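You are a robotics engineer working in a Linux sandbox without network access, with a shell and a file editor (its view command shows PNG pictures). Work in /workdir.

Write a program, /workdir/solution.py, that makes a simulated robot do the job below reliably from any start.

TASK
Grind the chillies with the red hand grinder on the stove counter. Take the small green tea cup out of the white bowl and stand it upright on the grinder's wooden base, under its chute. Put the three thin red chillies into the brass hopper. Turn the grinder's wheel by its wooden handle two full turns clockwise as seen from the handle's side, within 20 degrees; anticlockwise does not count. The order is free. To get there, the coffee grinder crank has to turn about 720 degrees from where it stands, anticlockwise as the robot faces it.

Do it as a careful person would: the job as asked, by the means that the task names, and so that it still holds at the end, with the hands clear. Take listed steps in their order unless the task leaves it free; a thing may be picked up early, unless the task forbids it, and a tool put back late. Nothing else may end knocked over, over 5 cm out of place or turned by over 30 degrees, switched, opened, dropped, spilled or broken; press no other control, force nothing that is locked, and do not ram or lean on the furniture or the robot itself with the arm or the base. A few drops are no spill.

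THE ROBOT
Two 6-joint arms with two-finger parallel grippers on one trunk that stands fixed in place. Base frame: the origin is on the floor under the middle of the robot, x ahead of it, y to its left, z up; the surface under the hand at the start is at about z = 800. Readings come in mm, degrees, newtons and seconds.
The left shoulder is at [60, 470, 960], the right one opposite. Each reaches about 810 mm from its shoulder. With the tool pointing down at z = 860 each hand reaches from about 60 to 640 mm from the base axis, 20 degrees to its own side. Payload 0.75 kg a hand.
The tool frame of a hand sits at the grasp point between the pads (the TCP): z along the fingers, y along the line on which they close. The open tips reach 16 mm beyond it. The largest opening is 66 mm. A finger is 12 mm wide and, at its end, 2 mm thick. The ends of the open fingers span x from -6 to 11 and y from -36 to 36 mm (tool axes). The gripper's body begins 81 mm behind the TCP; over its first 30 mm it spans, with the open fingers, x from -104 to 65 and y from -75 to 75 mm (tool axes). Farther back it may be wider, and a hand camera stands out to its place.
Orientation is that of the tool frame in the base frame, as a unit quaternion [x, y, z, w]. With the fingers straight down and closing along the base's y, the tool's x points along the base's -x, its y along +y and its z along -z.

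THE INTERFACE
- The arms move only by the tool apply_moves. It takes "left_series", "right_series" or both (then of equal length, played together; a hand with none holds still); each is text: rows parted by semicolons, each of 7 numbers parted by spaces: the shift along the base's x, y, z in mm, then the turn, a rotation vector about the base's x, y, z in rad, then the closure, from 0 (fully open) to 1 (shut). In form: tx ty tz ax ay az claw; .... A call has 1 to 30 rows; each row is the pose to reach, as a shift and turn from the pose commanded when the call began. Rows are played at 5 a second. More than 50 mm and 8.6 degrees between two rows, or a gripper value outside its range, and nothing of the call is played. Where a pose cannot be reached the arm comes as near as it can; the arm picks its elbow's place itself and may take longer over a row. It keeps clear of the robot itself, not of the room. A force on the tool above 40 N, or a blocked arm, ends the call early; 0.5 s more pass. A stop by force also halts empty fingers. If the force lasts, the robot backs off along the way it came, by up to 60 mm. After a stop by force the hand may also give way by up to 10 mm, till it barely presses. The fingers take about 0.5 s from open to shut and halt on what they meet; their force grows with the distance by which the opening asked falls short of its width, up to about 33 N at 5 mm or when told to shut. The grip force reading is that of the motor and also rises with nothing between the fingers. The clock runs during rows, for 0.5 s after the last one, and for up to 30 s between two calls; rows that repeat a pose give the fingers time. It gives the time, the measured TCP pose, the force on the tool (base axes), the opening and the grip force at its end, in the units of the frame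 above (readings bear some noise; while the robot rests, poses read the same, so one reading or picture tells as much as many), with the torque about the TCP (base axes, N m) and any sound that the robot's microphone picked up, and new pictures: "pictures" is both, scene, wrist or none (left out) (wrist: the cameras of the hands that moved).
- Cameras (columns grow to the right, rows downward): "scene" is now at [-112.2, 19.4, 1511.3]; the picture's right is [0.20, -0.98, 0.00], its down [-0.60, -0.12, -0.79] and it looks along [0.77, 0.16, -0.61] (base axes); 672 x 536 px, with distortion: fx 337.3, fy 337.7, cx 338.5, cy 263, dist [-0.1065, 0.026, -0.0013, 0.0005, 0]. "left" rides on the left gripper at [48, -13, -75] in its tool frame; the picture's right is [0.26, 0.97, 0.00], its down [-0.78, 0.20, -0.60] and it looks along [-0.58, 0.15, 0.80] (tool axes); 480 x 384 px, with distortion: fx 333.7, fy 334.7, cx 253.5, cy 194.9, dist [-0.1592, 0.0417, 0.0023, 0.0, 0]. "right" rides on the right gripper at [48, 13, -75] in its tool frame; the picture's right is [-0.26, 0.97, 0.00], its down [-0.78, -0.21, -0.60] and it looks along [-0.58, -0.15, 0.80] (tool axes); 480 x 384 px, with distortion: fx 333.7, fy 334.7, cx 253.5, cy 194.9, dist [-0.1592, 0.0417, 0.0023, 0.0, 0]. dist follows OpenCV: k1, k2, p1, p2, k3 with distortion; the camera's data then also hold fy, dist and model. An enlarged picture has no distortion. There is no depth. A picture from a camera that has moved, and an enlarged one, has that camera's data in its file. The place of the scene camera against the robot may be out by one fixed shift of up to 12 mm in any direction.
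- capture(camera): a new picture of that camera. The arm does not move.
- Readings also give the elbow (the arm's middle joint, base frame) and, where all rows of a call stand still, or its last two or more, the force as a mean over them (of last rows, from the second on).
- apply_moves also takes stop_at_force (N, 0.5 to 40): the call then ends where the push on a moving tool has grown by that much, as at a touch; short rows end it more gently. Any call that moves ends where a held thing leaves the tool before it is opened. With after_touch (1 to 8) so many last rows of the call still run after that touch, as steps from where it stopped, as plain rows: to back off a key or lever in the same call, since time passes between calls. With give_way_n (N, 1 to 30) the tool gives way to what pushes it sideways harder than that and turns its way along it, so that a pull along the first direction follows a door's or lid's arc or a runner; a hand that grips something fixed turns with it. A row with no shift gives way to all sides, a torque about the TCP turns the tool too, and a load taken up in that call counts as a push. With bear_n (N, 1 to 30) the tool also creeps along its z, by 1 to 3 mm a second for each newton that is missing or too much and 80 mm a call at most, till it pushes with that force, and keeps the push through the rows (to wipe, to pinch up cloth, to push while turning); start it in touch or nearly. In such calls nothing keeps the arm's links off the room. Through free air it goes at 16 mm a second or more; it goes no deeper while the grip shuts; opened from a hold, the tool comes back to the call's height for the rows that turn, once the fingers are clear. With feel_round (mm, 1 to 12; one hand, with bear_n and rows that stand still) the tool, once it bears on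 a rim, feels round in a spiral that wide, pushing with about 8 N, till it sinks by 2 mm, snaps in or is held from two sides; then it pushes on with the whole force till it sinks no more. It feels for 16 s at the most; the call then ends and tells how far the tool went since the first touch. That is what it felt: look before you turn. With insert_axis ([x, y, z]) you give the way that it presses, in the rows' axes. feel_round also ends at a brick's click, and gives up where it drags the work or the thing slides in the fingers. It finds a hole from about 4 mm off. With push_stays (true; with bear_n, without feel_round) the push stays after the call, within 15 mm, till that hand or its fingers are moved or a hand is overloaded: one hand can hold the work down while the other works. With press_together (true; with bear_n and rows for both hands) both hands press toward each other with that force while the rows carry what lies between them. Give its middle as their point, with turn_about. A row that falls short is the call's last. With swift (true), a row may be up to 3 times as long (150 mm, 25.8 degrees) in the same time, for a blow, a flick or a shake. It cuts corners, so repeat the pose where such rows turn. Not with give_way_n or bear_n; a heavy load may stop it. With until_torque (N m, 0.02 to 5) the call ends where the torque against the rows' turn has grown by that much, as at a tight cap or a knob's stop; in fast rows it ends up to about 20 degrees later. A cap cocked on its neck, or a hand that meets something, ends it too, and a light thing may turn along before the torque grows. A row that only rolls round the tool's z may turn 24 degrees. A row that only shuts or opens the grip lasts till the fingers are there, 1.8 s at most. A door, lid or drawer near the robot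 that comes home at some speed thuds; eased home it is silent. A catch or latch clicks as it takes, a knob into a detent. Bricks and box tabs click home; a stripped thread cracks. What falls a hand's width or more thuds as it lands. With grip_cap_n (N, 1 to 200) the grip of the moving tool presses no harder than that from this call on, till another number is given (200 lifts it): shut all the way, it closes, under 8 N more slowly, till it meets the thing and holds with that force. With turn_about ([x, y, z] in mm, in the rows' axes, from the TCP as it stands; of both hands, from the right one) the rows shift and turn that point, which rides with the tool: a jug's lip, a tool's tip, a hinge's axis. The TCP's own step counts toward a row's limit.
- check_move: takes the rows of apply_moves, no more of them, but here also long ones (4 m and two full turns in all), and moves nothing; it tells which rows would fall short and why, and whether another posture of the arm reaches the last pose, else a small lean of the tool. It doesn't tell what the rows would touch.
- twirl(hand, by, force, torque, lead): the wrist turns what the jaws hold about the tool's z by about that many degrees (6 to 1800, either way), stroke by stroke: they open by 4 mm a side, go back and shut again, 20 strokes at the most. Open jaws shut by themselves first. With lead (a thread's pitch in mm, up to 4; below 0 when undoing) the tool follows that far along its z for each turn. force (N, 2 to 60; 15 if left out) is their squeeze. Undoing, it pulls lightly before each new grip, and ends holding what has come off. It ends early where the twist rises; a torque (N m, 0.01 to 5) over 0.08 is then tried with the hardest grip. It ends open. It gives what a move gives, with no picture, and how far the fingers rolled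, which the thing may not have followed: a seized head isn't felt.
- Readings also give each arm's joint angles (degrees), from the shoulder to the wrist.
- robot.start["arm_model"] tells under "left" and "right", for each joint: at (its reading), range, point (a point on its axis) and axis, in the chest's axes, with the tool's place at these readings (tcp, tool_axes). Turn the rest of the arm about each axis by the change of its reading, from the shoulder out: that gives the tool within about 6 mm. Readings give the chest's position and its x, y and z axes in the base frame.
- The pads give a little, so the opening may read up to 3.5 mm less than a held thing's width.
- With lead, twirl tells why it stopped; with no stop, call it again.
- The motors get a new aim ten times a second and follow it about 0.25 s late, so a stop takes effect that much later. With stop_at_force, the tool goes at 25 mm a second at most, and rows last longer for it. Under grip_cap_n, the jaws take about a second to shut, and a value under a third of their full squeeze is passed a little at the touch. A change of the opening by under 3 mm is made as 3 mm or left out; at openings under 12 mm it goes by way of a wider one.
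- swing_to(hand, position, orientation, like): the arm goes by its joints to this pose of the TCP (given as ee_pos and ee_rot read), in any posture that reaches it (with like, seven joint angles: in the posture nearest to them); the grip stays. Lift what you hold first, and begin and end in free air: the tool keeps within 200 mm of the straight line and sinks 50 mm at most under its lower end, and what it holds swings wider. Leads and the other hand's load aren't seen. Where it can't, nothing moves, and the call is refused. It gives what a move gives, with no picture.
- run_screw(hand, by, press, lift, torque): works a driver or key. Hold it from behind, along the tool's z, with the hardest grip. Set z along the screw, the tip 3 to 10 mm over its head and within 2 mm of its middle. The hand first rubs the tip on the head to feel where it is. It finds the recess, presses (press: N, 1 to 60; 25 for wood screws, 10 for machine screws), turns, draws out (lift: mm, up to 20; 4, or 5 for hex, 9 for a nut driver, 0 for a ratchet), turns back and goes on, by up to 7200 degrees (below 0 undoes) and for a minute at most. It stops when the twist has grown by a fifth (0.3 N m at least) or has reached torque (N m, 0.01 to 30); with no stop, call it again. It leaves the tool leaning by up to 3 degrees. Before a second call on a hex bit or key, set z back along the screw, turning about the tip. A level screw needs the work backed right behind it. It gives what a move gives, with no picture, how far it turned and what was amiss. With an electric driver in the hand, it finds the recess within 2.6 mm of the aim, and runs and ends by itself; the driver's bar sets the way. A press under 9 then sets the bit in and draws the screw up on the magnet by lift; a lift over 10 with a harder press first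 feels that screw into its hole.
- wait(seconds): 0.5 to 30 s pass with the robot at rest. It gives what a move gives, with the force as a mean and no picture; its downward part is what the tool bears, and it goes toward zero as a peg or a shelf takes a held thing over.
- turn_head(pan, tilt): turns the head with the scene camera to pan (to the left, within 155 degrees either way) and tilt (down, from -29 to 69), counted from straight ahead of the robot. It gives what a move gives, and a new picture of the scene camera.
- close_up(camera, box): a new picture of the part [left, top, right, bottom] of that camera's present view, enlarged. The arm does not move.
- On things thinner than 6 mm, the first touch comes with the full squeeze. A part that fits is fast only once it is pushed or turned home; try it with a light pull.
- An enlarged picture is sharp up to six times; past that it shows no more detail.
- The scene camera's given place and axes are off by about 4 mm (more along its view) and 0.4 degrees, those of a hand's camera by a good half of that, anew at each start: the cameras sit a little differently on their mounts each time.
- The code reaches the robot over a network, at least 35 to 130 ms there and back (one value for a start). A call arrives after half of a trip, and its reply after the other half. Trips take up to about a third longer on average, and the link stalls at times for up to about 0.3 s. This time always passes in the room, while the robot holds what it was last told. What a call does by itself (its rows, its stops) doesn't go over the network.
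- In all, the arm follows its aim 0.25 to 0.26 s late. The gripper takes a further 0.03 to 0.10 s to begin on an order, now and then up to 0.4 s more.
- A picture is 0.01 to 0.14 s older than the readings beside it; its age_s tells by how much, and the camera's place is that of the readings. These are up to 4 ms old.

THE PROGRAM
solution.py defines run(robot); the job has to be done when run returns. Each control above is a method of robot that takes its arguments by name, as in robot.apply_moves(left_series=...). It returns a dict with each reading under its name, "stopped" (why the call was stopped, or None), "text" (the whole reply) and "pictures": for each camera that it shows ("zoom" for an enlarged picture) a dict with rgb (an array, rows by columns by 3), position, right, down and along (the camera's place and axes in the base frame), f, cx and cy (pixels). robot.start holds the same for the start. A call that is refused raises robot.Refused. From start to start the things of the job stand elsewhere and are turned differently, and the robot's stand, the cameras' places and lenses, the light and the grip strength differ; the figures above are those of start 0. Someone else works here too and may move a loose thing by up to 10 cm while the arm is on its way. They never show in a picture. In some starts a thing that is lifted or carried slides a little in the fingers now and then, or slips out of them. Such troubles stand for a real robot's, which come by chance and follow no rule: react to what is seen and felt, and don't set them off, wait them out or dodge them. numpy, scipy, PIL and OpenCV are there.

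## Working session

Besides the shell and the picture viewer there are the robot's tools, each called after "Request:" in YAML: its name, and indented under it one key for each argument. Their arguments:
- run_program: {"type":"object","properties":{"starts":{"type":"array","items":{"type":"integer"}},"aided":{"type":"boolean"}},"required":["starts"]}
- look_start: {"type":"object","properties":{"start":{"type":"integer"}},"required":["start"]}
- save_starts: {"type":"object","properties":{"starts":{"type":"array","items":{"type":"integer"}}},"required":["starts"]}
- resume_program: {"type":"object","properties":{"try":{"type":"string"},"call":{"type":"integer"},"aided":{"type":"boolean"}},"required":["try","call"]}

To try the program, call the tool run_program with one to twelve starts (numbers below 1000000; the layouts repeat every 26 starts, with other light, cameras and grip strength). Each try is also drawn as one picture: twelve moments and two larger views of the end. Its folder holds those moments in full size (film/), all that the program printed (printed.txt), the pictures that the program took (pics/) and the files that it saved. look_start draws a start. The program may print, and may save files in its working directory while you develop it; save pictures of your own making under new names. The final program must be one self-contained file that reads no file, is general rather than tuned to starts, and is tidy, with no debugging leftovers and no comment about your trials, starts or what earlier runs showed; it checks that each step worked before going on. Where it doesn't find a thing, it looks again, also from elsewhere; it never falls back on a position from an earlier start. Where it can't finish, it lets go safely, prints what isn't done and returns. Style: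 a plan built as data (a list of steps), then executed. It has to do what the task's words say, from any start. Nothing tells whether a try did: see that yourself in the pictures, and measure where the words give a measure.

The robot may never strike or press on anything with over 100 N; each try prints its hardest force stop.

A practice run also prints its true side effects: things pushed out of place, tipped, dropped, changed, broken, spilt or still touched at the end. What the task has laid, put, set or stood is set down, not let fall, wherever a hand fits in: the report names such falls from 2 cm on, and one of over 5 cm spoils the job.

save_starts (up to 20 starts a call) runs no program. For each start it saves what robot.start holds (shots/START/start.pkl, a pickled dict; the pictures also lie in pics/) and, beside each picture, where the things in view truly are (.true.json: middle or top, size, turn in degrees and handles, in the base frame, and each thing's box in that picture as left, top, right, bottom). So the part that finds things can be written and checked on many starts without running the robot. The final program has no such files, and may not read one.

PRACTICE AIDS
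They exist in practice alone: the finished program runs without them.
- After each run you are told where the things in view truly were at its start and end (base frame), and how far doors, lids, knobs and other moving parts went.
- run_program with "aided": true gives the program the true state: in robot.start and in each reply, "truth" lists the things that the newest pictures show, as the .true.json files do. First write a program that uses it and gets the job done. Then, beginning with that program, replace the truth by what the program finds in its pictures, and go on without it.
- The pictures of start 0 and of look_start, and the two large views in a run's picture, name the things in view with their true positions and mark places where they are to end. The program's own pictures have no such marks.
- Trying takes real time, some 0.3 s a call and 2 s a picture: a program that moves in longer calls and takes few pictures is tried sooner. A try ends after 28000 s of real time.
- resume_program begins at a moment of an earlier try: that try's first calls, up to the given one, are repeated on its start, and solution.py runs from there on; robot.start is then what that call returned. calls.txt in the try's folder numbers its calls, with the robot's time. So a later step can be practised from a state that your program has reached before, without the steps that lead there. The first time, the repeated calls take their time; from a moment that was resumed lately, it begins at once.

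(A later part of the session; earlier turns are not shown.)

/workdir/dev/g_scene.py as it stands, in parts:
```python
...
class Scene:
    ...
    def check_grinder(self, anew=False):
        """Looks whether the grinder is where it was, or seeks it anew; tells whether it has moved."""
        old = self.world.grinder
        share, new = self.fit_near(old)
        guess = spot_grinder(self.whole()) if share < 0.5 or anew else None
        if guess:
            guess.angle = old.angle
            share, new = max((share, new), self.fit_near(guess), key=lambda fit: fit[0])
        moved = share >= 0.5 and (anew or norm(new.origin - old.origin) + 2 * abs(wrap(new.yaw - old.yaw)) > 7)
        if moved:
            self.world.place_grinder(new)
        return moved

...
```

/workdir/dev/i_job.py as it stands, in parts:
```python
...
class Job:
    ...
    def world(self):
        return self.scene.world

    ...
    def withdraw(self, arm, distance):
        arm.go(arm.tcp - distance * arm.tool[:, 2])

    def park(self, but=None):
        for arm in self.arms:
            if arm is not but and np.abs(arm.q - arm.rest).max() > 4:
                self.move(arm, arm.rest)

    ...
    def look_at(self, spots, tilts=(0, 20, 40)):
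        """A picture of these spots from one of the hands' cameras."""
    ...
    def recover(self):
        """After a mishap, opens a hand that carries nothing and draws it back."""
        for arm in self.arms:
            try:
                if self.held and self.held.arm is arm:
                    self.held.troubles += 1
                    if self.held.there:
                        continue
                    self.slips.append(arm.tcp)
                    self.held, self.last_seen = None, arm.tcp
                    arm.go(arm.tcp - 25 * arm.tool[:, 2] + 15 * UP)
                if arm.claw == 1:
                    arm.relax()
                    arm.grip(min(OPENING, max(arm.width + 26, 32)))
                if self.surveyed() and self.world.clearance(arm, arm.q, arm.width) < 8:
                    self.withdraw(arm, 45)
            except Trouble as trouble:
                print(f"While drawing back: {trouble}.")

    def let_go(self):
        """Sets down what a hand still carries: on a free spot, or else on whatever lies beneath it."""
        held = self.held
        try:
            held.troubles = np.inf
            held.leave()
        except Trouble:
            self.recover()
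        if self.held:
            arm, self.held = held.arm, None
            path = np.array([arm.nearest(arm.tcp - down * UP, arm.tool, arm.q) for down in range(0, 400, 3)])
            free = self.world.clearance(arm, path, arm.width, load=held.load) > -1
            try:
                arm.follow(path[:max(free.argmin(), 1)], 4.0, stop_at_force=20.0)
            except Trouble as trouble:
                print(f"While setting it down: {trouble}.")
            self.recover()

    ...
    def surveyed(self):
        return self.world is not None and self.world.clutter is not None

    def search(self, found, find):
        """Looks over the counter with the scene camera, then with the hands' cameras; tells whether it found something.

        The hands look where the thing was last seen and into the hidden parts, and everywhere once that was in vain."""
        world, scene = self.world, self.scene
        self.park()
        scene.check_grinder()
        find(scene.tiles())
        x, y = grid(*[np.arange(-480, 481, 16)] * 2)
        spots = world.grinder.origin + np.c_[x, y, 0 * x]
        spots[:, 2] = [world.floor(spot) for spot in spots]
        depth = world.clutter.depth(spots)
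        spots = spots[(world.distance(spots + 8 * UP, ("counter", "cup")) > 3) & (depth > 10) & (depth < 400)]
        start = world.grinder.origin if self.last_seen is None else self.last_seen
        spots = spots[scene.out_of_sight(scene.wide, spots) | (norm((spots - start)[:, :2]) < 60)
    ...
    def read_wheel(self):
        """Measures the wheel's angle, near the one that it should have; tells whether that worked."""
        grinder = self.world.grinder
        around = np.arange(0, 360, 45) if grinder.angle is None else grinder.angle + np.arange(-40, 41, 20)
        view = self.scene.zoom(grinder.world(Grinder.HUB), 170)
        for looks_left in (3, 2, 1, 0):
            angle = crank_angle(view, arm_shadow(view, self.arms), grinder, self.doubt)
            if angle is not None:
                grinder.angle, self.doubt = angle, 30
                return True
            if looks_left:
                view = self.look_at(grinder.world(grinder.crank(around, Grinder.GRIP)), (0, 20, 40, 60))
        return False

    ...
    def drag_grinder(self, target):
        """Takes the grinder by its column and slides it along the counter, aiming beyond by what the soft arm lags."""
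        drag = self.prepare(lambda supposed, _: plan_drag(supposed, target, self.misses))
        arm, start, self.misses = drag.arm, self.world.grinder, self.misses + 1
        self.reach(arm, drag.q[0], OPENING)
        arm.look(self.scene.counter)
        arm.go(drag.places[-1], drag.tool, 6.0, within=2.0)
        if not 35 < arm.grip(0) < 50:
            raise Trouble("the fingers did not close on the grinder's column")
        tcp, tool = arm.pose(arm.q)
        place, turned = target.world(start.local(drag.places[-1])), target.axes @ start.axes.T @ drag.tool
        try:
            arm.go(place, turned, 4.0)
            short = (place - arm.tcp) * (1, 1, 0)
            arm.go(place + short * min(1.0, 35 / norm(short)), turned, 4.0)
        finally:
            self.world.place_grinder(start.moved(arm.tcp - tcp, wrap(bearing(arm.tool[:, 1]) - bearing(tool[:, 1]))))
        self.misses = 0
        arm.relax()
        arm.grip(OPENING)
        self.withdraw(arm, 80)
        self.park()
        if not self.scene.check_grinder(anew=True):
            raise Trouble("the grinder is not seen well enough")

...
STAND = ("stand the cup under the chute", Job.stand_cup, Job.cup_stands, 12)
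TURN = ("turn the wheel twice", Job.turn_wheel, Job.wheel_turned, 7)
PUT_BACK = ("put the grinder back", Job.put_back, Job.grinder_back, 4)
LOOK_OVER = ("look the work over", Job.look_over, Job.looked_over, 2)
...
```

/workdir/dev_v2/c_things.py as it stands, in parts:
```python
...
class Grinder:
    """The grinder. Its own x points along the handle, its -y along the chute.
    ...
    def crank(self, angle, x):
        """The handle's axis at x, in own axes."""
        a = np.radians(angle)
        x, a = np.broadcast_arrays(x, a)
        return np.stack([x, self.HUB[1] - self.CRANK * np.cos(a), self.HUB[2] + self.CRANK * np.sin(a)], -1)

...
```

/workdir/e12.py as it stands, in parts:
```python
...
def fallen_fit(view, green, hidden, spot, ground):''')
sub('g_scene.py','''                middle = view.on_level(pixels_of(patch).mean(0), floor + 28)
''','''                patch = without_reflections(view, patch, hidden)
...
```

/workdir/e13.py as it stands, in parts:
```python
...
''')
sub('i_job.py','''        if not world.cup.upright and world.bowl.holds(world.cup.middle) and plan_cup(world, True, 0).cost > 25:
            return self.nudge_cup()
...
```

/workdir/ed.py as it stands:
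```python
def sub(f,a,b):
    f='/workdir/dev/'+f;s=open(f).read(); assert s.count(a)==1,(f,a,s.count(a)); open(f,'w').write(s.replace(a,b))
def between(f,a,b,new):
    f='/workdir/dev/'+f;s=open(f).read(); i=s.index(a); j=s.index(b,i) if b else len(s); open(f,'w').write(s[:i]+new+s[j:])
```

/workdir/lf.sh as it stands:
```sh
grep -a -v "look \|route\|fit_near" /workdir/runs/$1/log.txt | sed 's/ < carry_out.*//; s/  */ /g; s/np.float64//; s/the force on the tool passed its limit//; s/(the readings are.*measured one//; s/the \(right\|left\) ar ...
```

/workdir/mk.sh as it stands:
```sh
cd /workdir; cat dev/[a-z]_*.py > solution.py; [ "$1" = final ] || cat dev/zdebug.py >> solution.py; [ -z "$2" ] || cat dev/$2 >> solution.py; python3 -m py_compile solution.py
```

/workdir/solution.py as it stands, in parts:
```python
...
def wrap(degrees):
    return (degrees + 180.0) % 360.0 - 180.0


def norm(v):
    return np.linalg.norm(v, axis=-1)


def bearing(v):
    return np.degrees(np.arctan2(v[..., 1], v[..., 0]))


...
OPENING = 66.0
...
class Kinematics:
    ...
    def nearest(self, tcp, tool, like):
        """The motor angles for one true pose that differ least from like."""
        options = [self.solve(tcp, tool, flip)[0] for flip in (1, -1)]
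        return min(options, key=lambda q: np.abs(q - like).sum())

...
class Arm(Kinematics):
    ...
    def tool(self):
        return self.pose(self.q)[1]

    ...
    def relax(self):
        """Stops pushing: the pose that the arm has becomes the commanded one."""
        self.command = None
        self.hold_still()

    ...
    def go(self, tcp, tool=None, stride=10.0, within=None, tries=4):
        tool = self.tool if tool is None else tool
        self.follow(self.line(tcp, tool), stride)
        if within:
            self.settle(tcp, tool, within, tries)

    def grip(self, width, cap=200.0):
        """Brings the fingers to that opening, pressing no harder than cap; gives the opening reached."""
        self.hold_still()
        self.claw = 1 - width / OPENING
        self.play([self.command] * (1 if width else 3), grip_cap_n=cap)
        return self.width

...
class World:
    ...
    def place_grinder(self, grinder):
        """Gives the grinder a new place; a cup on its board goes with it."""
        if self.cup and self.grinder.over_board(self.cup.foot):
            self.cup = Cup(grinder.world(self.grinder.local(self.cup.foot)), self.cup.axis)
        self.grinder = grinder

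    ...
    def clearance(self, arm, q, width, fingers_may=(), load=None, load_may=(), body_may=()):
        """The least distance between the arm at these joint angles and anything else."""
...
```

View /workdir/m0.png

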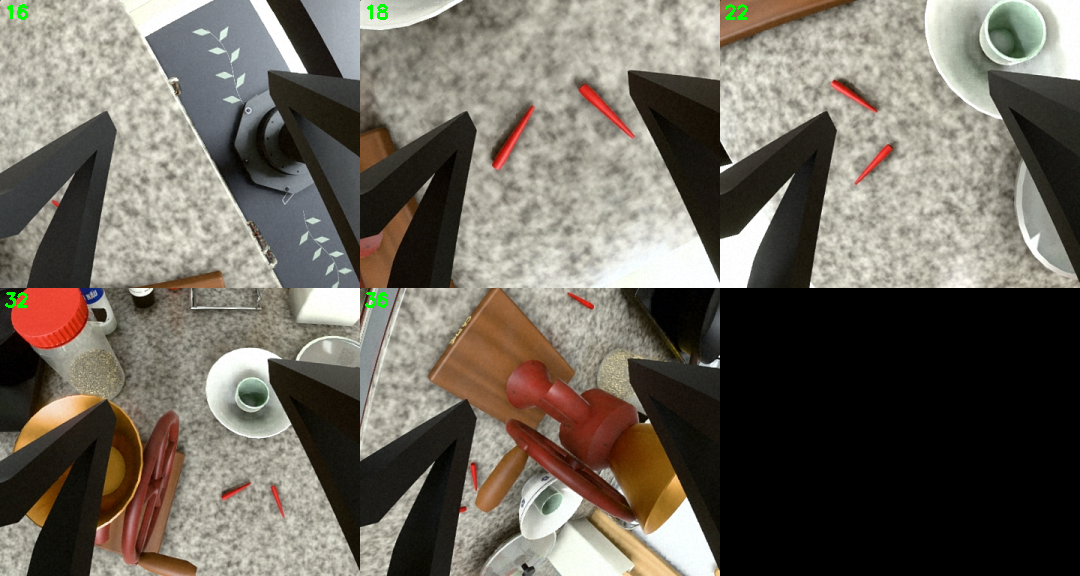

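```bash
cd /workdir && python3 - <<'E'
exec(open('ed.py').read())
sub('i_job.py','''                view = self.look_at(grinder.world(grinder.crank(around, Grinder.GRIP)), (0, 20, 40, 60))
''','''                tilts = (0, 20, 40) if looks_left == 2 else (40, 60)
                view = self.look_at(grinder.world(grinder.crank(around, Grinder.GRIP)), tilts)
''')
E
for r in runs/020_start*; do echo $r; grep -a "survey\|find_cup\|prepare.* way \[[0-9]*, [0-9]*, [34][0-9]\] \|grip.*(0, 18)" $r/log.txt | sed 's/  */ /g; s/ angle.*//' | cut -c1-110 | head -9; done
```

```text
runs/020_start29
 10 1 find_cup True [633.7 -91.3 814. ] (10s)
 10 1 survey [391.4 72.9 800. ] -47.0
 76 186 prepare right 9.8 way [37, 0, 39] z [ 48 35 -79] at [631 -92 860] onward None 
 80 194 find_cup True [630.4 -93.5 814. ] 
 86 202 find_cup True [629.3 -94.2 814. ] 
 89 206 grip ('right', (0, 18), 56.6) (5s)
 99 227 find_cup True [358.9 33.4 818. ] 
108 236 find_cup True [359.7 34.5 818. ] 
225 507 find_cup True [359.9 34.4 818. ] 
runs/020_start30
 10 1 find_cup True [ 682. -133.1 814. ] (10s)
 10 1 survey [518.4 32.4 800. ] -89.8
126 251 prepare right 13.9 way [46, 0, 35] z [ 48 53 -69] at [ 679 -135 855] onward None 
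131 264 find_cup True [ 676.2 -138.5 814. ] 
136 270 find_cup True [ 677.7 -138. 814. ] 
142 277 grip ('right', (0, 18), 57.7) (5s)
153 301 find_cup True [473.9 30.5 818. ] 
161 308 find_cup True [473.5 30.7 818. ] 
249 512 find_cup True [473.2 30.6 818. ] 
runs/020_start31
 10 1 find_cup True [ 622.5 -192.8 814. ] (10s)
 10 1 survey [401.9 -1.9 800. ] -30.0
 78 186 prepare right 10.2 way [37, 0, 39] z [ 18 57 -79] at [ 621 -194 860] onward None 
 84 202 find_cup True [ 622.1 -191.8 814. ] 
 87 207 find_cup True [ 623.8 -190. 814. ] 
 89 211 grip ('right', (0, 18), 54.5) (6s)
 99 231 find_cup True [373.4 -47.1 818. ] 
108 239 find_cup True [371.6 -47.3 818. ] 
272 598 find_cup True [345.4 -66.5 818. ] 
runs/020_start34
 10 1 find_cup True [ 634.6 -123.6 814. ] (11s)
 10 1 survey [471.5 41.8 800. ] -89.7
 81 186 prepare right 10.7 way [37, 0, 39] z [ 47 36 -79] at [ 632 -124 860] onward None 
 86 200 find_cup True [ 632.3 -124.7 814. ] 
 90 205 find_cup True [ 635. -123.7 814. ] 
 93 209 grip ('right', (0, 18), 57.7) (4s)
103 231 find_cup True [420.5 40.2 818. ] 
111 239 find_cup True [419.7 39.2 818. ] 
178 410 find_cup True [420. 39.2 818. ] 
runs/020_start37
 10 1 find_cup True [ 629.8 -187.7 814. ] (14s)
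 10 1 survey [500.7 13.2 800. ] -98.3
 81 166 prepare right 11.8 way [37, 0, 35] z [ 19 57 -79] at [ 629 -189 856] onward None 
 86 179 find_cup True [ 627.1 -191.8 814. ] 
 88 182 find_cup True [ 627.5 -192.8 814. ] 
 94 190 grip ('right', (0, 18), 54.4) (4s)
104 212 find_cup True [453.4 20. 818. ] 
112 219 find_cup True [453.9 18.3 818. ] 
188 401 find_cup True [454.1 18.4 818. ] 
runs/020_start38
 10 1 find_cup True [ 684. -227.5 814. ] (11s)
 10 1 survey [508.6 -13.4 800. ] -104.9
 96 201 prepare right 10.6 way [37, 0, 35] z [ 28 53 -79] at [ 682 -229 856] onward None 
101 215 find_cup True [ 683.8 -227.8 814. ] 
107 222 find_cup True [ 683.1 -230. 814. ] 
113 229 grip ('right', (0, 18), 54.2) 
123 251 find_cup True [462.7 -1.9 818. ] 
131 258 find_cup True [461.8 -3. 818. ] 
180 391 find_cup True [462.4 -3.3 818. ] 
runs/020_start58
 10 1 find_cup True [ 687.2 -125.4 814. ] (10s)
 10 1 survey [440.6 0.5 800. ] -9.0
 74 156 prepare right 13.0 way [40, 0, 39] z [ 58 25 -76] at [ 684 -126 859] onward None 
 79 169 find_cup True [ 685.9 -124.7 814. ] 
 85 176 find_cup True [ 684.7 -124.2 814. ] 
 91 184 grip ('right', (0, 18), 54.8) (4s)
101 202 find_cup True [432.9 -51.9 818. ] 
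109 207 find_cup True [432. -52. 818.] 
332 707 find_cup True [403.6 -72.3 818. ] 
```

```bash
cd /workdir && sh mk.sh
```

```text
(no output)
```

Request:
run_program:
  starts: [39,40,41,42,43,48,51,84]

```text
start 39: the program ran to its end; ended at 372 s after 152 calls; force stops 0; side effects: none; picture: runs/021_start39/film.png
truly, at the start (base frame, mm): tea cup middle [685.0, -136.0, 837.0], turned -90.0 degrees; coffee grinder chute top [406.0, 20.0, 818.0], turned -93.0 degrees; chilli middle [523.0, -215.0, 805.0], turned -8.0 degrees; coffee grinder middle [458.0, 18.0, 936.0], turned -93.0 degrees; chilli middle [484.0, 197.0, 805.0], turned 92.0 degrees; chilli middle [436.0, -202.0, 805.0], turned 101.0 degrees; coffee grinder crank middle [472.0, -43.0, 962.0], turned to 0.1 degrees (shut 0.0, open 360.0)
truly, at the end (base frame, mm): tea cup middle [412.0, 17.0, 841.0], turned -133.0 degrees; coffee grinder chute top [406.0, 20.0, 818.0], turned -93.0 degrees; coffee grinder middle [458.0, 17.0, 936.0], turned -93.0 degrees; chilli middle [479.0, 10.0, 1022.0], turned 141.0 degrees; chilli middle [496.0, 17.0, 1023.0], turned -89.0 degrees; coffee grinder crank middle [471.0, -43.0, 961.0], turned to -716.5 degrees (shut 0.0, open 360.0)
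truly, parts that move: coffee grinder crank turns from 0 (shut) to 360 (open) degrees: 0.1 at the start, -716.5 to 0.7 on the way, -716.5 at the end; hob right zone button slides from 0 (shut) to 2 (open) mm: -0 at the start, -0 to -0 on the way, -0 at the end; hob plus button slides from 0 (shut) to 2 (open) mm: -0 at the start, -0 to -0 on the way, -0 at the end; hob power button slides from 0 (shut) to 2 (open) mm: -0 at the start, -0 to -0 on the way, -0 at the end
Done: put the chillies into the hopper.
Done: stand the cup under the chute.
Done: turn the wheel twice.
Done: put the grinder back.
Done: draw the hands back.

start 40: the program ran to its end; ended at 493 s after 222 calls; force stops 0; side effects: none; picture: runs/021_start40/film.png
truly, at the start (base frame, mm): tea cup middle [685.0, -136.0, 837.0], turned -90.0 degrees; coffee grinder chute top [411.0, -71.0, 818.0], turned -42.0 degrees; chilli middle [511.0, -341.0, 805.0], turned 171.0 degrees; coffee grinder middle [446.0, -32.0, 936.0], turned -42.0 degrees; chilli middle [490.0, 173.0, 805.0], turned -59.0 degrees; chilli middle [487.0, -224.0, 805.0], turned 119.0 degrees; coffee grinder crank middle [501.0, -60.0, 962.0], turned to 0.1 degrees (shut 0.0, open 360.0)
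truly, at the end (base frame, mm): tea cup middle [414.0, -73.0, 841.0], turned -125.0 degrees; coffee grinder chute top [410.0, -71.0, 818.0], turned -43.0 degrees; chilli middle [471.0, -13.0, 1018.0], turned -139.0 degrees; coffee grinder middle [446.0, -33.0, 936.0], turned -43.0 degrees; chilli middle [460.0, -26.0, 1023.0], turned -177.0 degrees; chilli middle [465.0, 0.0, 1023.0], turned -165.0 degrees; coffee grinder crank middle [501.0, -61.0, 962.0], turned to -719.2 degrees (shut 0.0, open 360.0)
truly, parts that move: coffee grinder crank turns from 0 (shut) to 360 (open) degrees: 0.1 at the start, -719.2 to 1.1 on the way, -719.2 at the end; hob right zone button slides from 0 (shut) to 2 (open) mm: -0 at the start, -0 to -0 on the way, -0 at the end; hob plus button slides from 0 (shut) to 2 (open) mm: -0 at the start, -0 to -0 on the way, -0 at the end; hob power button slides from 0 (shut) to 2 (open) mm: -0 at the start, -0 to -0 on the way, -0 at the end
Done: put the chillies into the hopper.
Done: stand the cup under the chute.
Done: turn the wheel twice.
Done: put the grinder back.
Done: draw the hands back.

start 41: the program ran to its end; ended at 691 s after 293 calls; force stops 0; side effects: none; picture: runs/021_start41/film.png
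truly, at the start (base frame, mm): tea cup middle [635.0, -86.0, 837.0], turned -90.0 degrees; coffee grinder chute top [365.0, 13.0, 818.0], turned -29.0 degrees; chilli middle [459.0, -117.0, 805.0], turned -86.0 degrees; coffee grinder middle [390.0, 59.0, 936.0], turned -29.0 degrees; chilli middle [482.0, 335.0, 805.0], turned -56.0 degrees; chilli middle [347.0, -105.0, 805.0], turned 45.0 degrees; coffee grinder crank middle [450.0, 45.0, 962.0], turned to 0.1 degrees (shut 0.0, open 360.0); hob right zone button middle [600.0, 490.0, 860.0], slid to -0.0 (shut 0.0, open 2.0); annatto oil bottle middle [660.0, -485.0, 918.0], turned -90.0 degrees
truly, at the end (base frame, mm): tea cup middle [352.0, 16.0, 841.0], turned -125.0 degrees; coffee grinder chute top [351.0, 18.0, 818.0], turned -30.0 degrees; chilli middle [397.0, 91.0, 1025.0], turned -80.0 degrees; coffee grinder middle [377.0, 64.0, 936.0], turned -30.0 degrees; chilli middle [390.0, 91.0, 1017.0], turned 148.0 degrees; chilli middle [407.0, 105.0, 1031.0], turned -126.0 degrees; coffee grinder crank middle [437.0, 49.0, 962.0], turned to -719.5 degrees (shut 0.0, open 360.0); hob right zone button middle [600.0, 490.0, 860.0], slid to -0.0 (shut 0.0, open 2.0); annatto oil bottle middle [660.0, -485.0, 918.0], turned -90.0 degrees
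truly, parts that move: coffee grinder crank turns from 0 (shut) to 360 (open) degrees: 0.1 at the start, -719.6 to 2.7 on the way, -719.5 at the end; hob right zone button slides from 0 (shut) to 2 (open) mm: -0 at the start, -0 to -0 on the way, -0 at the end; hob plus button slides from 0 (shut) to 2 (open) mm: -0 at the start, -0 to -0 on the way, -0 at the end; hob power button slides from 0 (shut) to 2 (open) mm: -0 at the start, -0 to -0 on the way, -0 at the end; hob minus button slides from 0 (shut) to 2 (open) mm: -0 at the start, -0 to -0 on the way, -0 at the end; kettle lid turns from 0 (shut) to 82 (open) degrees: -0 at the start, -0 to -0 on the way, -0 at the end
Done: put the chillies into the hopper.
Done: stand the cup under the chute.
Done: turn the wheel twice.
Done: put the grinder back.
Done: draw the hands back.

start 42: the program ran to its end; ended at 465 s after 201 calls; force stops 1, the hardest at 40 N; side effects: none; picture: runs/021_start42/film.png
truly, at the start (base frame, mm): tea cup middle [635.0, -286.0, 837.0], turned -90.0 degrees; coffee grinder chute top [350.0, -106.0, 818.0], turned -74.0 degrees; chilli middle [379.0, -369.0, 805.0], turned 89.0 degrees; coffee grinder middle [400.0, -91.0, 936.0], turned -74.0 degrees; chilli middle [465.0, 26.0, 805.0], turned 178.0 degrees; chilli middle [468.0, -246.0, 805.0], turned -102.0 degrees; coffee grinder crank middle [433.0, -144.0, 962.0], turned to 0.1 degrees (shut 0.0, open 360.0); hob power button middle [600.0, 490.0, 860.0], slid to -0.0 (shut 0.0, open 2.0); hob plus button middle [600.0, 420.0, 860.0], slid to -0.0 (shut 0.0, open 2.0); hob minus button middle [600.0, 560.0, 860.0], slid to -0.0 (shut 0.0, open 2.0)
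truly, at the end (base frame, mm): tea cup middle [346.0, -101.0, 841.0], turned 142.0 degrees; chilli middle [430.0, -85.0, 1019.0], turned -145.0 degrees; coffee grinder middle [400.0, -92.0, 936.0], turned -74.0 degrees; coffee grinder crank middle [433.0, -144.0, 961.0], turned to -715.8 degrees (shut 0.0, open 360.0); hob power button middle [600.0, 490.0, 860.0], slid to -0.0 (shut 0.0, open 2.0); hob plus button middle [600.0, 420.0, 860.0], slid to -0.0 (shut 0.0, open 2.0); hob minus button middle [600.0, 560.0, 860.0], slid to -0.0 (shut 0.0, open 2.0)
truly, parts that move: coffee grinder crank turns from 0 (shut) to 360 (open) degrees: 0.1 at the start, -715.8 to 2.3 on the way, -715.8 at the end; hob power button slides from 0 (shut) to 2 (open) mm: -0 at the start, -0 to -0 on the way, -0 at the end; hob plus button slides from 0 (shut) to 2 (open) mm: -0 at the start, -0 to -0 on the way, -0 at the end; hob minus button slides from 0 (shut) to 2 (open) mm: -0 at the start, -0 to -0 on the way, -0 at the end; hob right zone button slides from 0 (shut) to 2 (open) mm: -0 at the start, -0 to -0 on the way, -0 at the end
While trying to put the chillies into the hopper: the chilli does not lie as expected.
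While trying to put the chillies into the hopper: the right arm was stopped: stopped in row 6 (right hand): the force on the tool passed its limit at 40 N (the readings are from after the stop); the commanded pose is now the measured one.
Done: put the chillies into the hopper.
Done: stand the cup under the chute.
Done: turn the wheel twice.
Done: put the grinder back.
Done: draw the hands back.

start 43: the program ran to its end; ended at 430 s after 190 calls; force stops 1, the hardest at 40 N; side effects: none; picture: runs/021_start43/film.png
truly, at the start (base frame, mm): tea cup middle [635.0, -136.0, 837.0], turned -90.0 degrees; coffee grinder chute top [364.0, -48.0, 818.0], turned -68.0 degrees; chilli middle [391.0, -270.0, 805.0], turned -50.0 degrees; coffee grinder middle [412.0, -29.0, 936.0], turned -68.0 degrees; chilli middle [534.0, 237.0, 805.0], turned -166.0 degrees; chilli middle [400.0, -171.0, 805.0], turned -40.0 degrees; coffee grinder crank middle [450.0, -78.0, 962.0], turned to 0.1 degrees (shut 0.0, open 360.0); hob right zone button middle [600.0, 440.0, 860.0], slid to -0.0 (shut 0.0, open 2.0); hob plus button middle [600.0, 570.0, 860.0], slid to -0.0 (shut 0.0, open 2.0)
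truly, at the end (base frame, mm): tea cup middle [370.0, -46.0, 841.0], turned 168.0 degrees; coffee grinder chute top [364.0, -48.0, 818.0], turned -68.0 degrees; chilli middle [439.0, -18.0, 1023.0], turned -156.0 degrees; coffee grinder middle [412.0, -29.0, 936.0], turned -68.0 degrees; chilli middle [441.0, -20.0, 1017.0], turned 149.0 degrees; coffee grinder crank middle [450.0, -78.0, 962.0], turned to -718.0 degrees (shut 0.0, open 360.0); hob right zone button middle [600.0, 440.0, 860.0], slid to -0.0 (shut 0.0, open 2.0); hob plus button middle [600.0, 570.0, 860.0], slid to -0.0 (shut 0.0, open 2.0)
truly, parts that move: coffee grinder crank turns from 0 (shut) to 360 (open) degrees: 0.1 at the start, -718 to 1.6 on the way, -718 at the end; hob right zone button slides from 0 (shut) to 2 (open) mm: -0 at the start, -0 to -0 on the way, -0 at the end; hob plus button slides from 0 (shut) to 2 (open) mm: -0 at the start, -0 to -0 on the way, -0 at the end; hob power button slides from 0 (shut) to 2 (open) mm: -0 at the start, -0 to -0 on the way, -0 at the end
While trying to put the chillies into the hopper: the right arm was stopped: stopped in row 1 (right hand): the force on the tool passed its limit at 40 N (the readings are from after the stop); the commanded pose is now the measured one.
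While trying to stand the cup under the chute: the grinder has been moved.
Done: put the chillies into the hopper.
Done: stand the cup under the chute.
Done: turn the wheel twice.
Done: put the grinder back.
Done: draw the hands back.

start 48: the program ran to its end; ended at 416 s after 188 calls; force stops 0; side effects: none; picture: runs/021_start48/film.png
truly, at the start (base frame, mm): tea cup middle [685.0, -86.0, 837.0], turned -90.0 degrees; coffee grinder chute top [390.0, 52.0, 818.0], turned -118.0 degrees; chilli middle [492.0, -294.0, 805.0], turned 171.0 degrees; coffee grinder middle [436.0, 28.0, 936.0], turned -118.0 degrees; chilli middle [501.0, 212.0, 805.0], turned 145.0 degrees; chilli middle [367.0, -118.0, 805.0], turned 141.0 degrees; coffee grinder crank middle [424.0, -33.0, 962.0], turned to 0.1 degrees (shut 0.0, open 360.0)
truly, at the end (base frame, mm): tea cup middle [391.0, 50.0, 841.0], turned -134.0 degrees; coffee grinder chute top [390.0, 52.0, 818.0], turned -118.0 degrees; coffee grinder middle [436.0, 28.0, 936.0], turned -118.0 degrees; chilli middle [456.0, 2.0, 1021.0], turned 174.0 degrees; chilli middle [458.0, 26.0, 1022.0], turned -135.0 degrees; coffee grinder crank middle [424.0, -33.0, 964.0], turned to -726.3 degrees (shut 0.0, open 360.0)
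truly, parts that move: coffee grinder crank turns from 0 (shut) to 360 (open) degrees: 0.1 at the start, -726.3 to 1.4 on the way, -726.3 at the end; hob right zone button slides from 0 (shut) to 2 (open) mm: -0 at the start, -0 to -0 on the way, -0 at the end; hob plus button slides from 0 (shut) to 2 (open) mm: -0 at the start, -0 to -0 on the way, -0 at the end
Done: put the chillies into the hopper.
Done: stand the cup under the chute.
Done: turn the wheel twice.
Done: put the grinder back.
Done: draw the hands back.

start 51: the program ran to its end; ended at 546 s after 251 calls; force stops 0; side effects: chilli was let fall 3 cm into its place; picture: runs/021_start51/film.png
truly, at the start (base frame, mm): tea cup middle [735.0, -136.0, 837.0], turned -90.0 degrees; coffee grinder chute top [442.0, -48.0, 818.0], turned -47.0 degrees; chilli middle [474.0, -276.0, 805.0], turned 122.0 degrees; coffee grinder middle [480.0, -12.0, 936.0], turned -47.0 degrees; chilli middle [457.0, 213.0, 805.0], turned 73.0 degrees; chilli middle [610.0, -195.0, 805.0], turned 12.0 degrees; coffee grinder crank middle [533.0, -45.0, 962.0], turned to 0.1 degrees (shut 0.0, open 360.0)
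truly, at the end (base frame, mm): tea cup middle [445.0, -49.0, 841.0], turned -133.0 degrees; coffee grinder chute top [441.0, -48.0, 818.0], turned -48.0 degrees; chilli middle [513.0, 6.0, 1019.0], turned -113.0 degrees; coffee grinder middle [480.0, -13.0, 936.0], turned -48.0 degrees; chilli middle [497.0, -2.0, 1022.0], turned 155.0 degrees; coffee grinder crank middle [532.0, -46.0, 962.0], turned to -718.9 degrees (shut 0.0, open 360.0)
truly, parts that move: coffee grinder crank turns from 0 (shut) to 360 (open) degrees: 0.1 at the start, -718.9 to 2.2 on the way, -718.9 at the end; hob right zone button slides from 0 (shut) to 2 (open) mm: -0 at the start, -0 to -0 on the way, -0 at the end; hob plus button slides from 0 (shut) to 2 (open) mm: -0 at the start, -0 to -0 on the way, -0 at the end
While trying to put the chillies into the hopper: the chilli does not lie as expected.
Done: put the chillies into the hopper.
Done: stand the cup under the chute.
Done: turn the wheel twice.
Done: put the grinder back.
Done: draw the hands back.

start 84: the program ran to its end; ended at 804 s after 322 calls; force stops 2, the hardest at 40 N; side effects: chilli was let fall 2 cm into its place; picture: runs/021_start84/film.png
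truly, at the start (base frame, mm): tea cup middle [685.0, -136.0, 837.0], turned -90.0 degrees; coffee grinder chute top [429.0, -60.0, 818.0], turned -9.0 degrees; chilli middle [452.0, -235.0, 805.0], turned -141.0 degrees; coffee grinder middle [437.0, -9.0, 936.0], turned -9.0 degrees; chilli middle [467.0, 150.0, 805.0], turned 105.0 degrees; chilli middle [473.0, -293.0, 805.0], turned -15.0 degrees; coffee grinder crank middle [499.0, -1.0, 962.0], turned to 0.1 degrees (shut 0.0, open 360.0)
truly, at the end (base frame, mm): tea cup middle [412.0, -74.0, 841.0], turned -100.0 degrees; coffee grinder chute top [407.0, -73.0, 818.0], turned -12.0 degrees; coffee grinder middle [418.0, -22.0, 936.0], turned -12.0 degrees; chilli middle [424.0, 11.0, 1016.0], turned -128.0 degrees; coffee grinder crank middle [480.0, -18.0, 962.0], turned to -720.1 degrees (shut 0.0, open 360.0)
truly, parts that move: coffee grinder crank turns from 0 (shut) to 360 (open) degrees: 0.1 at the start, -720.3 to 0.3 on the way, -720.1 at the end; hob right zone button slides from 0 (shut) to 2 (open) mm: -0 at the start, -0 to -0 on the way, -0 at the end; kettle lid turns from 0 (shut) to 82 (open) degrees: -0 at the start, -0 to -0 on the way, -0 at the end
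While trying to put the chillies into the hopper: the fingers did not close on the chilli.
While trying to put the chillies into the hopper: the chilli does not lie as expected.
While trying to turn the wheel twice: the left arm was stopped: stopped in row 19 (left hand): the force on the tool passed its limit at 40 N (the readings are from after the stop); the commanded pose is now the measured one.
While trying to turn the wheel twice: there is no free way for the left arm.
While trying to turn the wheel twice: there is no free way for the left arm.
While trying to turn the wheel twice: there is no free way for the left arm.
While trying to turn the wheel twice: the left arm was stopped: stopped in row 3 (left hand): the force on the tool passed its limit at 40 N (the readings are from after the stop); the commanded pose is now the measured one.
Done: put the chillies into the hopper.
Done: stand the cup under the chute.
Done: turn the wheel twice.
Done: put the grinder back.
Done: draw the hands back.
```

```bash
cd /workdir; sh lf.sh 021_start84 1 400 190 | grep -v "settle\|stroke\|grip\|find_chill\|find_cup" | awk '$1>=100' | head -60
```

```text
105 254 prepare right 11.5 way [40, 0, 39] z [ 56 29 -76] at [ 682 -147 859] onward None 
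112 267 FORCE right [27.0, 14.9, -3.9]
116 272 FORCE right [-26.3, -13.2, 0.1]
117 273 FORCE right [-27.0, -13.4, 1.0]
118 274 FORCE right [31.0, 16.0, -3.7]
140 302 read_wheel True 1.3591595888137817 
140 302 prepare left 5.2 way [472] z [ 76 -61 -17] at [446 6 886] onward (array([ 372.1, -119.1, 800. ]), -9) 
150 360 TROUBLE stopped in row 19 (left hand):  at 40 N  < play < follow < go < drag_grinder < prepare
150 360 place_grinder [ 405.2 -100.5 800. ] -1.5 
153 363 place_grinder [398.5 -99.2 800. ] -10.2 
154 363 read_wheel True 1.3047590404748917 
154 363 prepare 116 r81:-15/15 r141:15/120 l201:-30/0 r271:15/210 r331:15/255 r401:0/330 r471:0/60 l521:-15/315 l571:-15/30 r631:15/210 r691:15/255 r721:-15/330 
156 363 read_wheel True 1.211120367050171 
156 363 prepare 116 r81:-15/15 r141:15/120 l201:-30/0 r271:15/210 r331:15/255 r401:0/330 r471:0/60 l521:-15/315 l571:-15/30 r631:15/210 r691:15/255 r721:-15/330 
158 363 read_wheel True 1.1224413067102432 
158 363 prepare 116 r81:-15/15 r141:15/120 l201:-30/0 r271:15/210 r331:15/255 r401:0/330 r471:0/60 l521:-15/315 l571:-15/30 r631:15/210 r691:15/255 r721:-15/330 
160 363 read_wheel True 1.164717435836792 
160 363 prepare 116 r81:-15/15 r141:15/120 l201:-30/0 r271:15/210 r331:15/255 r401:0/330 r471:0/60 l521:-15/315 l571:-15/30 r631:15/210 r691:15/255 r721:-15/330 
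200 538 FORCE right [-26.6, -14.7, 0.2]
231 614 FORCE right [-22.9, -17.3, -9.5]
232 615 FORCE right [-23.2, -16.7, -9.5]
233 617 FORCE right [24.3, 16.1, 7.4]
237 629 FORCE left [-22.6, 17.2, -3.2]
247 655 FORCE left [-21.7, 18.9, -4.2]
248 656 FORCE left [-23.1, 17.6, -3.7]
257 667 read_wheel True 524.798021741498 (13s)
257 667 prepare 38 l574:-15/30 r634:15/210 r684:15/255 r721:0/330 
261 676 FORCE left [-21.8, 17.5, -3.4]
295 764 read_wheel True 721.6147648617625 
295 764 prepare left 6.6 way [462] z [ 75 -63 -17] at [408 -73 886] onward (array([437.1, -19.1, 800. ]), -9) 
306 790 FORCE left [-10.2, -30.8, -11.3]
306 790 place_grinder [417.6 -32.6 800. ] -15.3 
315 802 place_grinder [418. -32.7 800. ] -11.6 
322 802 END
```

```bash
cd /workdir && for r in 021_start43 021_start42; do echo == $r; grep -a -B7 -A3 "TROUBLE" runs/$r/log.txt | sed 's/ < carry_out.*//; s/  */ /g; s/the force on the tool passed its limit//; s/(the readings are.*measured one//' | cut -c1-210; done
```

```text
== 021_start43
 41 98 route 1 
 43 108 fit_near 0.72 [409.7 -20.7 800. ] -68.3 
 44 108 look right sightings 4 err [-0.4 3.1 -3.1 -0.8 0.2 -0.1 3.8 0.3 0.2] nudge [-0.7 1. -0.1] 
 45 111 grip ('right', (np.float64(32.0),), 32.0) 
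 46 112 settle at [ 371.1 -240.5 838.2] off [-0.7 0.1 1.1] f [0.8 1.8 6.1] 
 47 114 settle at [ 373.6 -243.4 814.6] off [-0.4 -0.5 2.3] f [1.9 2.4 6.6] 
 49 118 STOP apply_moves t: 117.5 | left_ee_pos: [297.0, 470.5, 1159.8] | left_ee_rot: [0.003, 1.0, -0.004, -0.004] | left_force: [-1.0, 0.7, -1.9] | left_mean force: [3.71, -0.2, 1.07] | left_wrist_torque: [-0
 49 118 TROUBLE the right arm was stopped: stopped in row 1 (right hand):  at 40 N  < play < grip < take_chilli < feed_chilli
 51 119 grip ('right', (32,), 32.4) 
 52 121 prepare right 13.2 way [-40, 0, 0, 32] z [-49 41 -76] at [ 403 -167 813] onward None (7s)
 53 129 grip ('right', (66.0,), 65.9) (12s)
--
 97 227 find_cup True [ 628. -127.7 814. ] 
100 231 FORCE right [25.9, 12.0, -4.6]
102 233 settle at [ 626.8 -129.6 860.1] off [ 0.1 -0.2 1.3] f [-20.9 -9.2 0.4] (8s)
103 235 grip ('right', (0, 18), 56.6) 
104 237 route 3 
107 248 fit_near 0.53 [413.3 -19.7 800. ] -71.3 
107 248 place_grinder [413.3 -19.7 800. ] -71.3 
107 248 TROUBLE the grinder has been moved < expect_grinder < leave_cup < stand_cup
107 248 route 1 
109 250 fit_near 0.54 [413.3 -19.7 800. ] -70.9 
110 250 look right sightings 9 err [ 1.5 4.6 -1.5 -0.7 -0.5 0.5 3.6 0.3 0.3] nudge [ 0.4 -0.6 0.8] 
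== 021_start42
 15 26 route 2 
 19 32 look right sightings 3 err [ 3.4 11.5 -0.5 0.6 -0.1 -0. -1. -0.7 0.8] nudge [-0.5 0.1 -0.1] 
 19 32 prepare right 4.9 way [0, 180, -18, 32] z [ 0 0 -100] at [ 385 -376 816] onward None (80s)
 19 32 route 3 
 23 44 fit_near 0.80 [404.3 -79.1 800. ] -73.7 
 24 44 look right sightings 4 err [ 4. 10.5 0.2 0.8 -0.1 -0.1 -1. -0.6 0.9] nudge [ 0.1 -0.4 0.2] 
 24 44 find_chillies ['[ 367.8 -411.9] 86 True', '[468.6 38.6] 178 True'] 
 24 44 TROUBLE the chilli does not lie as expected < find_again < take_chilli < feed_chilli
 24 44 prepare right 4.7 way [0, 180, -18, 32] z [ 0 0 -100] at [ 366 -432 816] onward None (9s)
 24 44 route 1 
 26 54 fit_near 0.81 [404.3 -79. 800. ] -73.7 
--
 46 104 settle at [464.6 38.8 837.2] off [-0.7 -0.5 0.6] f [-16.1 -26.4 1.2] 
 47 106 FORCE right [-15.5, -24.5, 4.9]
 48 107 FORCE right [-17.7, -22.7, 6.4]
 48 107 settle at [475.6 38.5 816.2] off [0.5 1. 2.8] f [-17.7 -22.7 6.4] 
 49 108 FORCE right [15.9, 25.2, -2.9]
 50 111 grip ('right', (0, 10), 5.9) (6s)
 51 112 STOP apply_moves t: 112.4 | left_ee_pos: [300.6, 469.6, 1158.2] | left_ee_rot: [-0.001, 1.0, -0.001, -0.004] | left_force: [-0.3, 0.0, -0.2] | left_wrist_torque: [-0.01, 0.02, 0.01] | left_width: 65.9 |
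 51 112 TROUBLE the right arm was stopped: stopped in row 6 (right hand):  at 40 N  < play < follow < go < take_chilli < feed_chilli
 51 112 route 4 
 54 125 fit_near 0.82 [404.3 -79.2 800. ] -73.7 
 55 125 look right sightings 8 err [ 3. 10. -0.2 0.7 0.1 -0.3 -0.9 -0.6 0.9] nudge [-0.2 0.1 0.1] 
```

```bash
cd /workdir && awk '$1>=36 && $1<=52' runs/021_start43/log.txt | sed 's/  */ /g' | cut -c1-170 | grep -v STOP; awk '$1>=146 && $1<=153' runs/021_start84/log.txt | sed 's/  */ /g' | cut -c1-200| grep -v STOP; grep -a TROUBLE runs/021_start84/log.txt | sed 's/  */ /g; s/the force on the tool passed its limit//; s/(the readings are.*measured one//' | cut -c1-170; awk '$1>=248 && $1<=258' runs/021_start84/log.txt | sed 's/  */ /g' | cut -c1-130| grep -v STOP
```

```text
 37 89 look right sightings 1 err [ 0.8 2.1 -2.1 -0.2 0.3 0.1 3.9 -0.1 0.6] nudge [ 0. 0. -0.] 
 37 89 route 1 
 39 94 look right sightings 2 err [-2.9 4.7 -4.5 -0.8 0.2 -0.2 3.4 0.2 0. ] nudge [-0.1 -0.3 -0.1] 
 39 94 route 1 
 41 98 look right sightings 3 err [ 1.3 1.3 -5.1 -0.5 0. -0.1 3.8 0.4 0.4] nudge [ 0.2 -0. -0.2] 
 41 98 prepare right 6.7 way [10, 180, -18, 32] z [ 11 -13 -98] at [ 374 -244 816] onward None (64s)
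 41 98 route 1 
 43 108 fit_near 0.72 [409.7 -20.7 800. ] -68.3 
 44 108 look right sightings 4 err [-0.4 3.1 -3.1 -0.8 0.2 -0.1 3.8 0.3 0.2] nudge [-0.7 1. -0.1] 
 45 111 grip ('right', (np.float64(32.0),), 32.0) 
 46 112 settle at [ 371.1 -240.5 838.2] off [-0.7 0.1 1.1] f [0.8 1.8 6.1] 
 47 114 settle at [ 373.6 -243.4 814.6] off [-0.4 -0.5 2.3] f [1.9 2.4 6.6] 
 49 118 TROUBLE the right arm was stopped: stopped in row 1 (right hand): the force on the tool passed its limit at 40 N (the readings are from after the stop); the comma
 51 119 grip ('right', (32,), 32.4) 
 52 121 prepare right 13.2 way [-40, 0, 0, 32] z [-49 41 -76] at [ 403 -167 813] onward None (7s)
146 344 look left sightings 5 err [ -3.6 -12.8 -2.2 -0.1 0.6 -0.6 -0.5 0.5 2.9] nudge [-0.4 0.1 -0.3] 
147 348 settle at [446.3 6.8 887. ] off [-0.4 0.7 -0. ] f [-9.2 12. 5.6] 
148 349 grip ('left', (0,), 35.9) (4s)
150 360 TROUBLE the left arm was stopped: stopped in row 19 (left hand): the force on the tool passed its limit at 40 N (the readings are from after the stop); the commanded pose is now the measured o
150 360 place_grinder [ 405.2 -100.5 800. ] -1.5 
152 363 grip ('left', (61.3,), 61.3) 
153 363 fit_near 0.70 [398.5 -99.2 800. ] -10.2 
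153 363 place_grinder [398.5 -99.2 800. ] -10.2 
 44 108 TROUBLE the fingers did not close on the chilli < take_chilli < feed_chilli < carry_out < run < run < <module>
 80 208 TROUBLE the chilli does not lie as expected < find_again < take_chilli < feed_chilli < carry_out < run < run
150 360 TROUBLE the left arm was stopped: stopped in row 19 (left hand):  at 40 N  < play < follow < go < drag_grinder < prepare
154 363 TROUBLE there is no free way for the left arm < route < move < park < reach < stroke
156 363 TROUBLE there is no free way for the left arm < route < move < park < reach < stroke
158 363 TROUBLE there is no free way for the left arm < route < move < park < reach < stroke
250 660 TROUBLE the left arm was stopped: stopped in row 3 (left hand):  at 40 N  < play < follow < stroke < turn_wheel < carry_out
248 656 FORCE left [-23.1, 17.6, -3.7]
248 656 settle at [525.9 -10.4 989. ] off [ 0.1 -0.7 -0.7] f [-23.1 17.6 -3.7] 
249 659 grip ('left', (0, 12), 21.0) (5s)
250 660 TROUBLE the left arm was stopped: stopped in row 3 (left hand): the force on the tool passed its limit at 40 N (the readin
252 662 grip ('left', (46.8,), 46.8) 
253 662 fit_near 0.78 [397.8 -99.3 800. ] -10.1 
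254 662 route 2 
256 667 grip ('left', (66.0,), 65.7) 
257 667 look left sightings 6 err [ -3.4 -13.2 -4. -0.2 0.4 -0.7 -0.5 0.8 2.9] nudge [-0.1 -0.3 0.2] 
257 667 read_wheel True 524.798021741498 (13s)
257 667 prepare 38 l574:-15/30 r634:15/210 r684:15/255 r721:0/330 
258 671 grip ('left', (48.0,), 47.9) (6s)
258 671 route 1 
```

View /workdir/runs/021_start84/film.png

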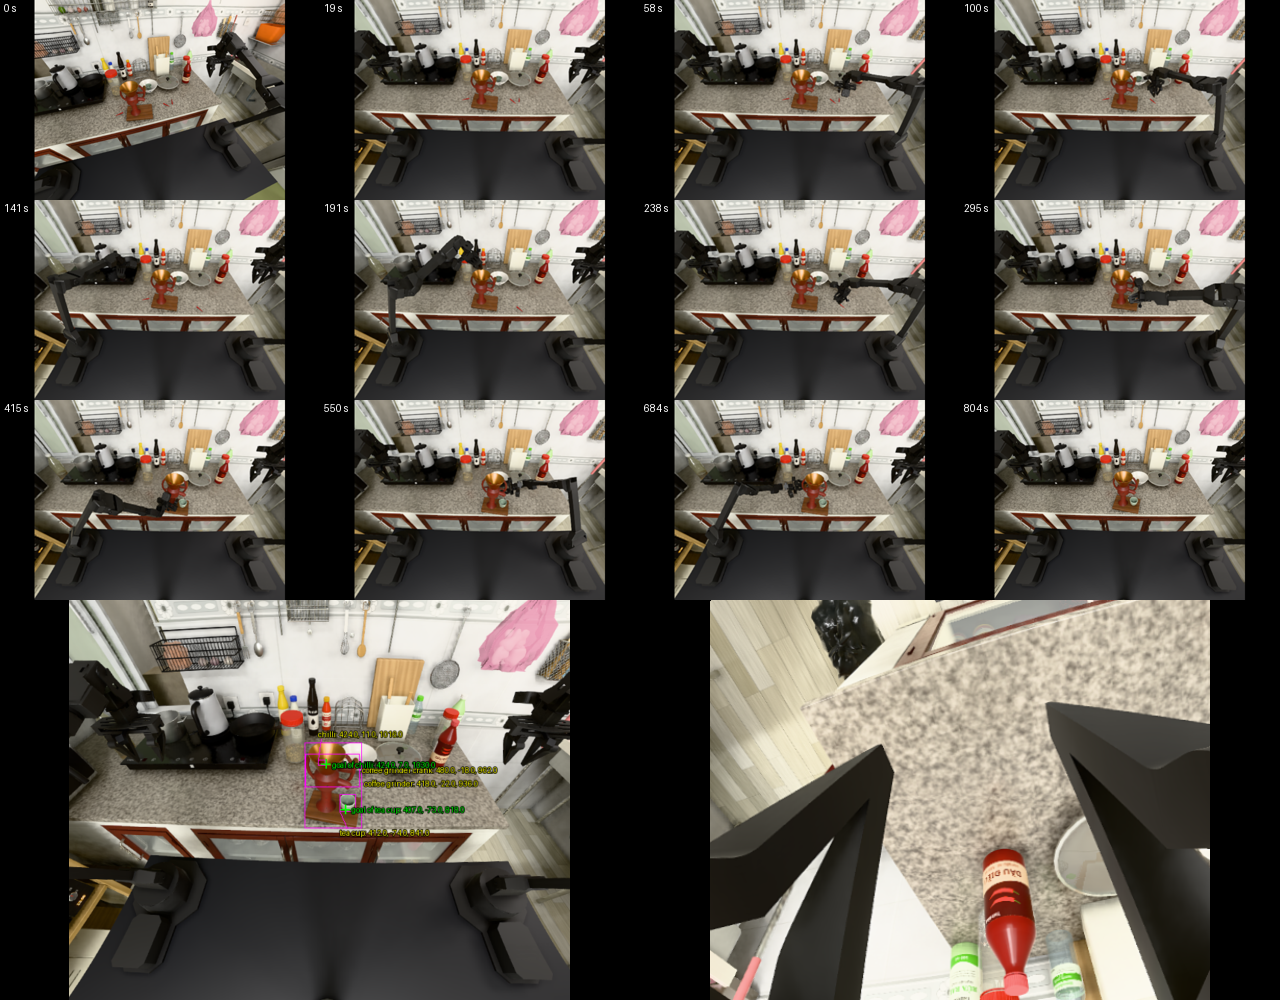

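```bash
cd /workdir && python3 - <<'E'
exec(open('ed.py').read())
sub('i_job.py','''                if self.surveyed() and self.world.clearance(arm, arm.q, arm.width) < 8:
                    self.withdraw(arm, 45)
''','''                if self.surveyed():
                    self.back_off(arm)
''')
sub('i_job.py','''    def let_go(self):
''','''    def back_off(self, arm):
        """Draws a hand that is close to something back along its fingers, if that gives it more room."""
        distances = (0, 45, 80)
        poses = np.array([arm.nearest(arm.tcp - back * arm.tool[:, 2], arm.tool, arm.q) for back in distances])
        back = distances[np.minimum(self.world.clearance(arm, poses, arm.width), 14).argmax()]
        if back:
            self.withdraw(arm, back)

    def let_go(self):
''')
between('i_job.py','''        try:
            arm.go(place, turned, 4.0)''','''        self.park()
        if not self.scene.check_grinder(anew''','''        try:
            arm.go(place, turned, 4.0)
            short = (place - arm.tcp) * (1, 1, 0)
            arm.go(place + short * 35 / max(norm(short), 35), turned, 4.0)
        finally:
            self.world.place_grinder(start.moved(arm.tcp - tcp, wrap(bearing(arm.tool[:, 1]) - bearing(tool[:, 1]))))
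            arm.relax()
            arm.grip(OPENING)
            self.withdraw(arm, 80)
        self.misses = 0
''')
sub('i_job.py','Job.wheel_turned, 7)','Job.wheel_turned, 10)')
sub('i_job.py','Job.grinder_back, 4)','Job.grinder_back, 6)')
sub('g_scene.py','''        moved = share >= 0.5 and (anew or norm(new.origin - old.origin) + 2 * abs(wrap(new.yaw - old.yaw)) > 7)
''','''        change = norm(new.origin - old.origin) + 2 * abs(wrap(new.yaw - old.yaw))
        moved = share >= 0.5 and (anew or change > max(7, 100 * (0.7 - share)))
''')
E
sh mk.sh final; awk 'length>120 {print FILENAME": "FNR": "length}' dev/[a-z]_*.py; python3 -m pyflakes solution.py 2>&1 | head; python3 - <<'E'
import re,collections
s=open('/workdir/solution.py').read()
names=re.findall(r'^\s*(?:def|class) (\w+)',s,re.M)+[n for m in re.findall(r'^\s*([A-Z_][A-Z_, ]+) =',s,re.M) for n in m.replace(' ','').split(',')]+re.findall(r'self\.(\w+)',s)
w=collections.Counter(re.findall(r'\w+',s))
print([n for n in set(names) if w[n]<2]); print(len(s.split('\n')))
E
```

```text
dev/f_world.py: 297: 121
python3.13: No module named pyflakes
['__call__']
2549
```

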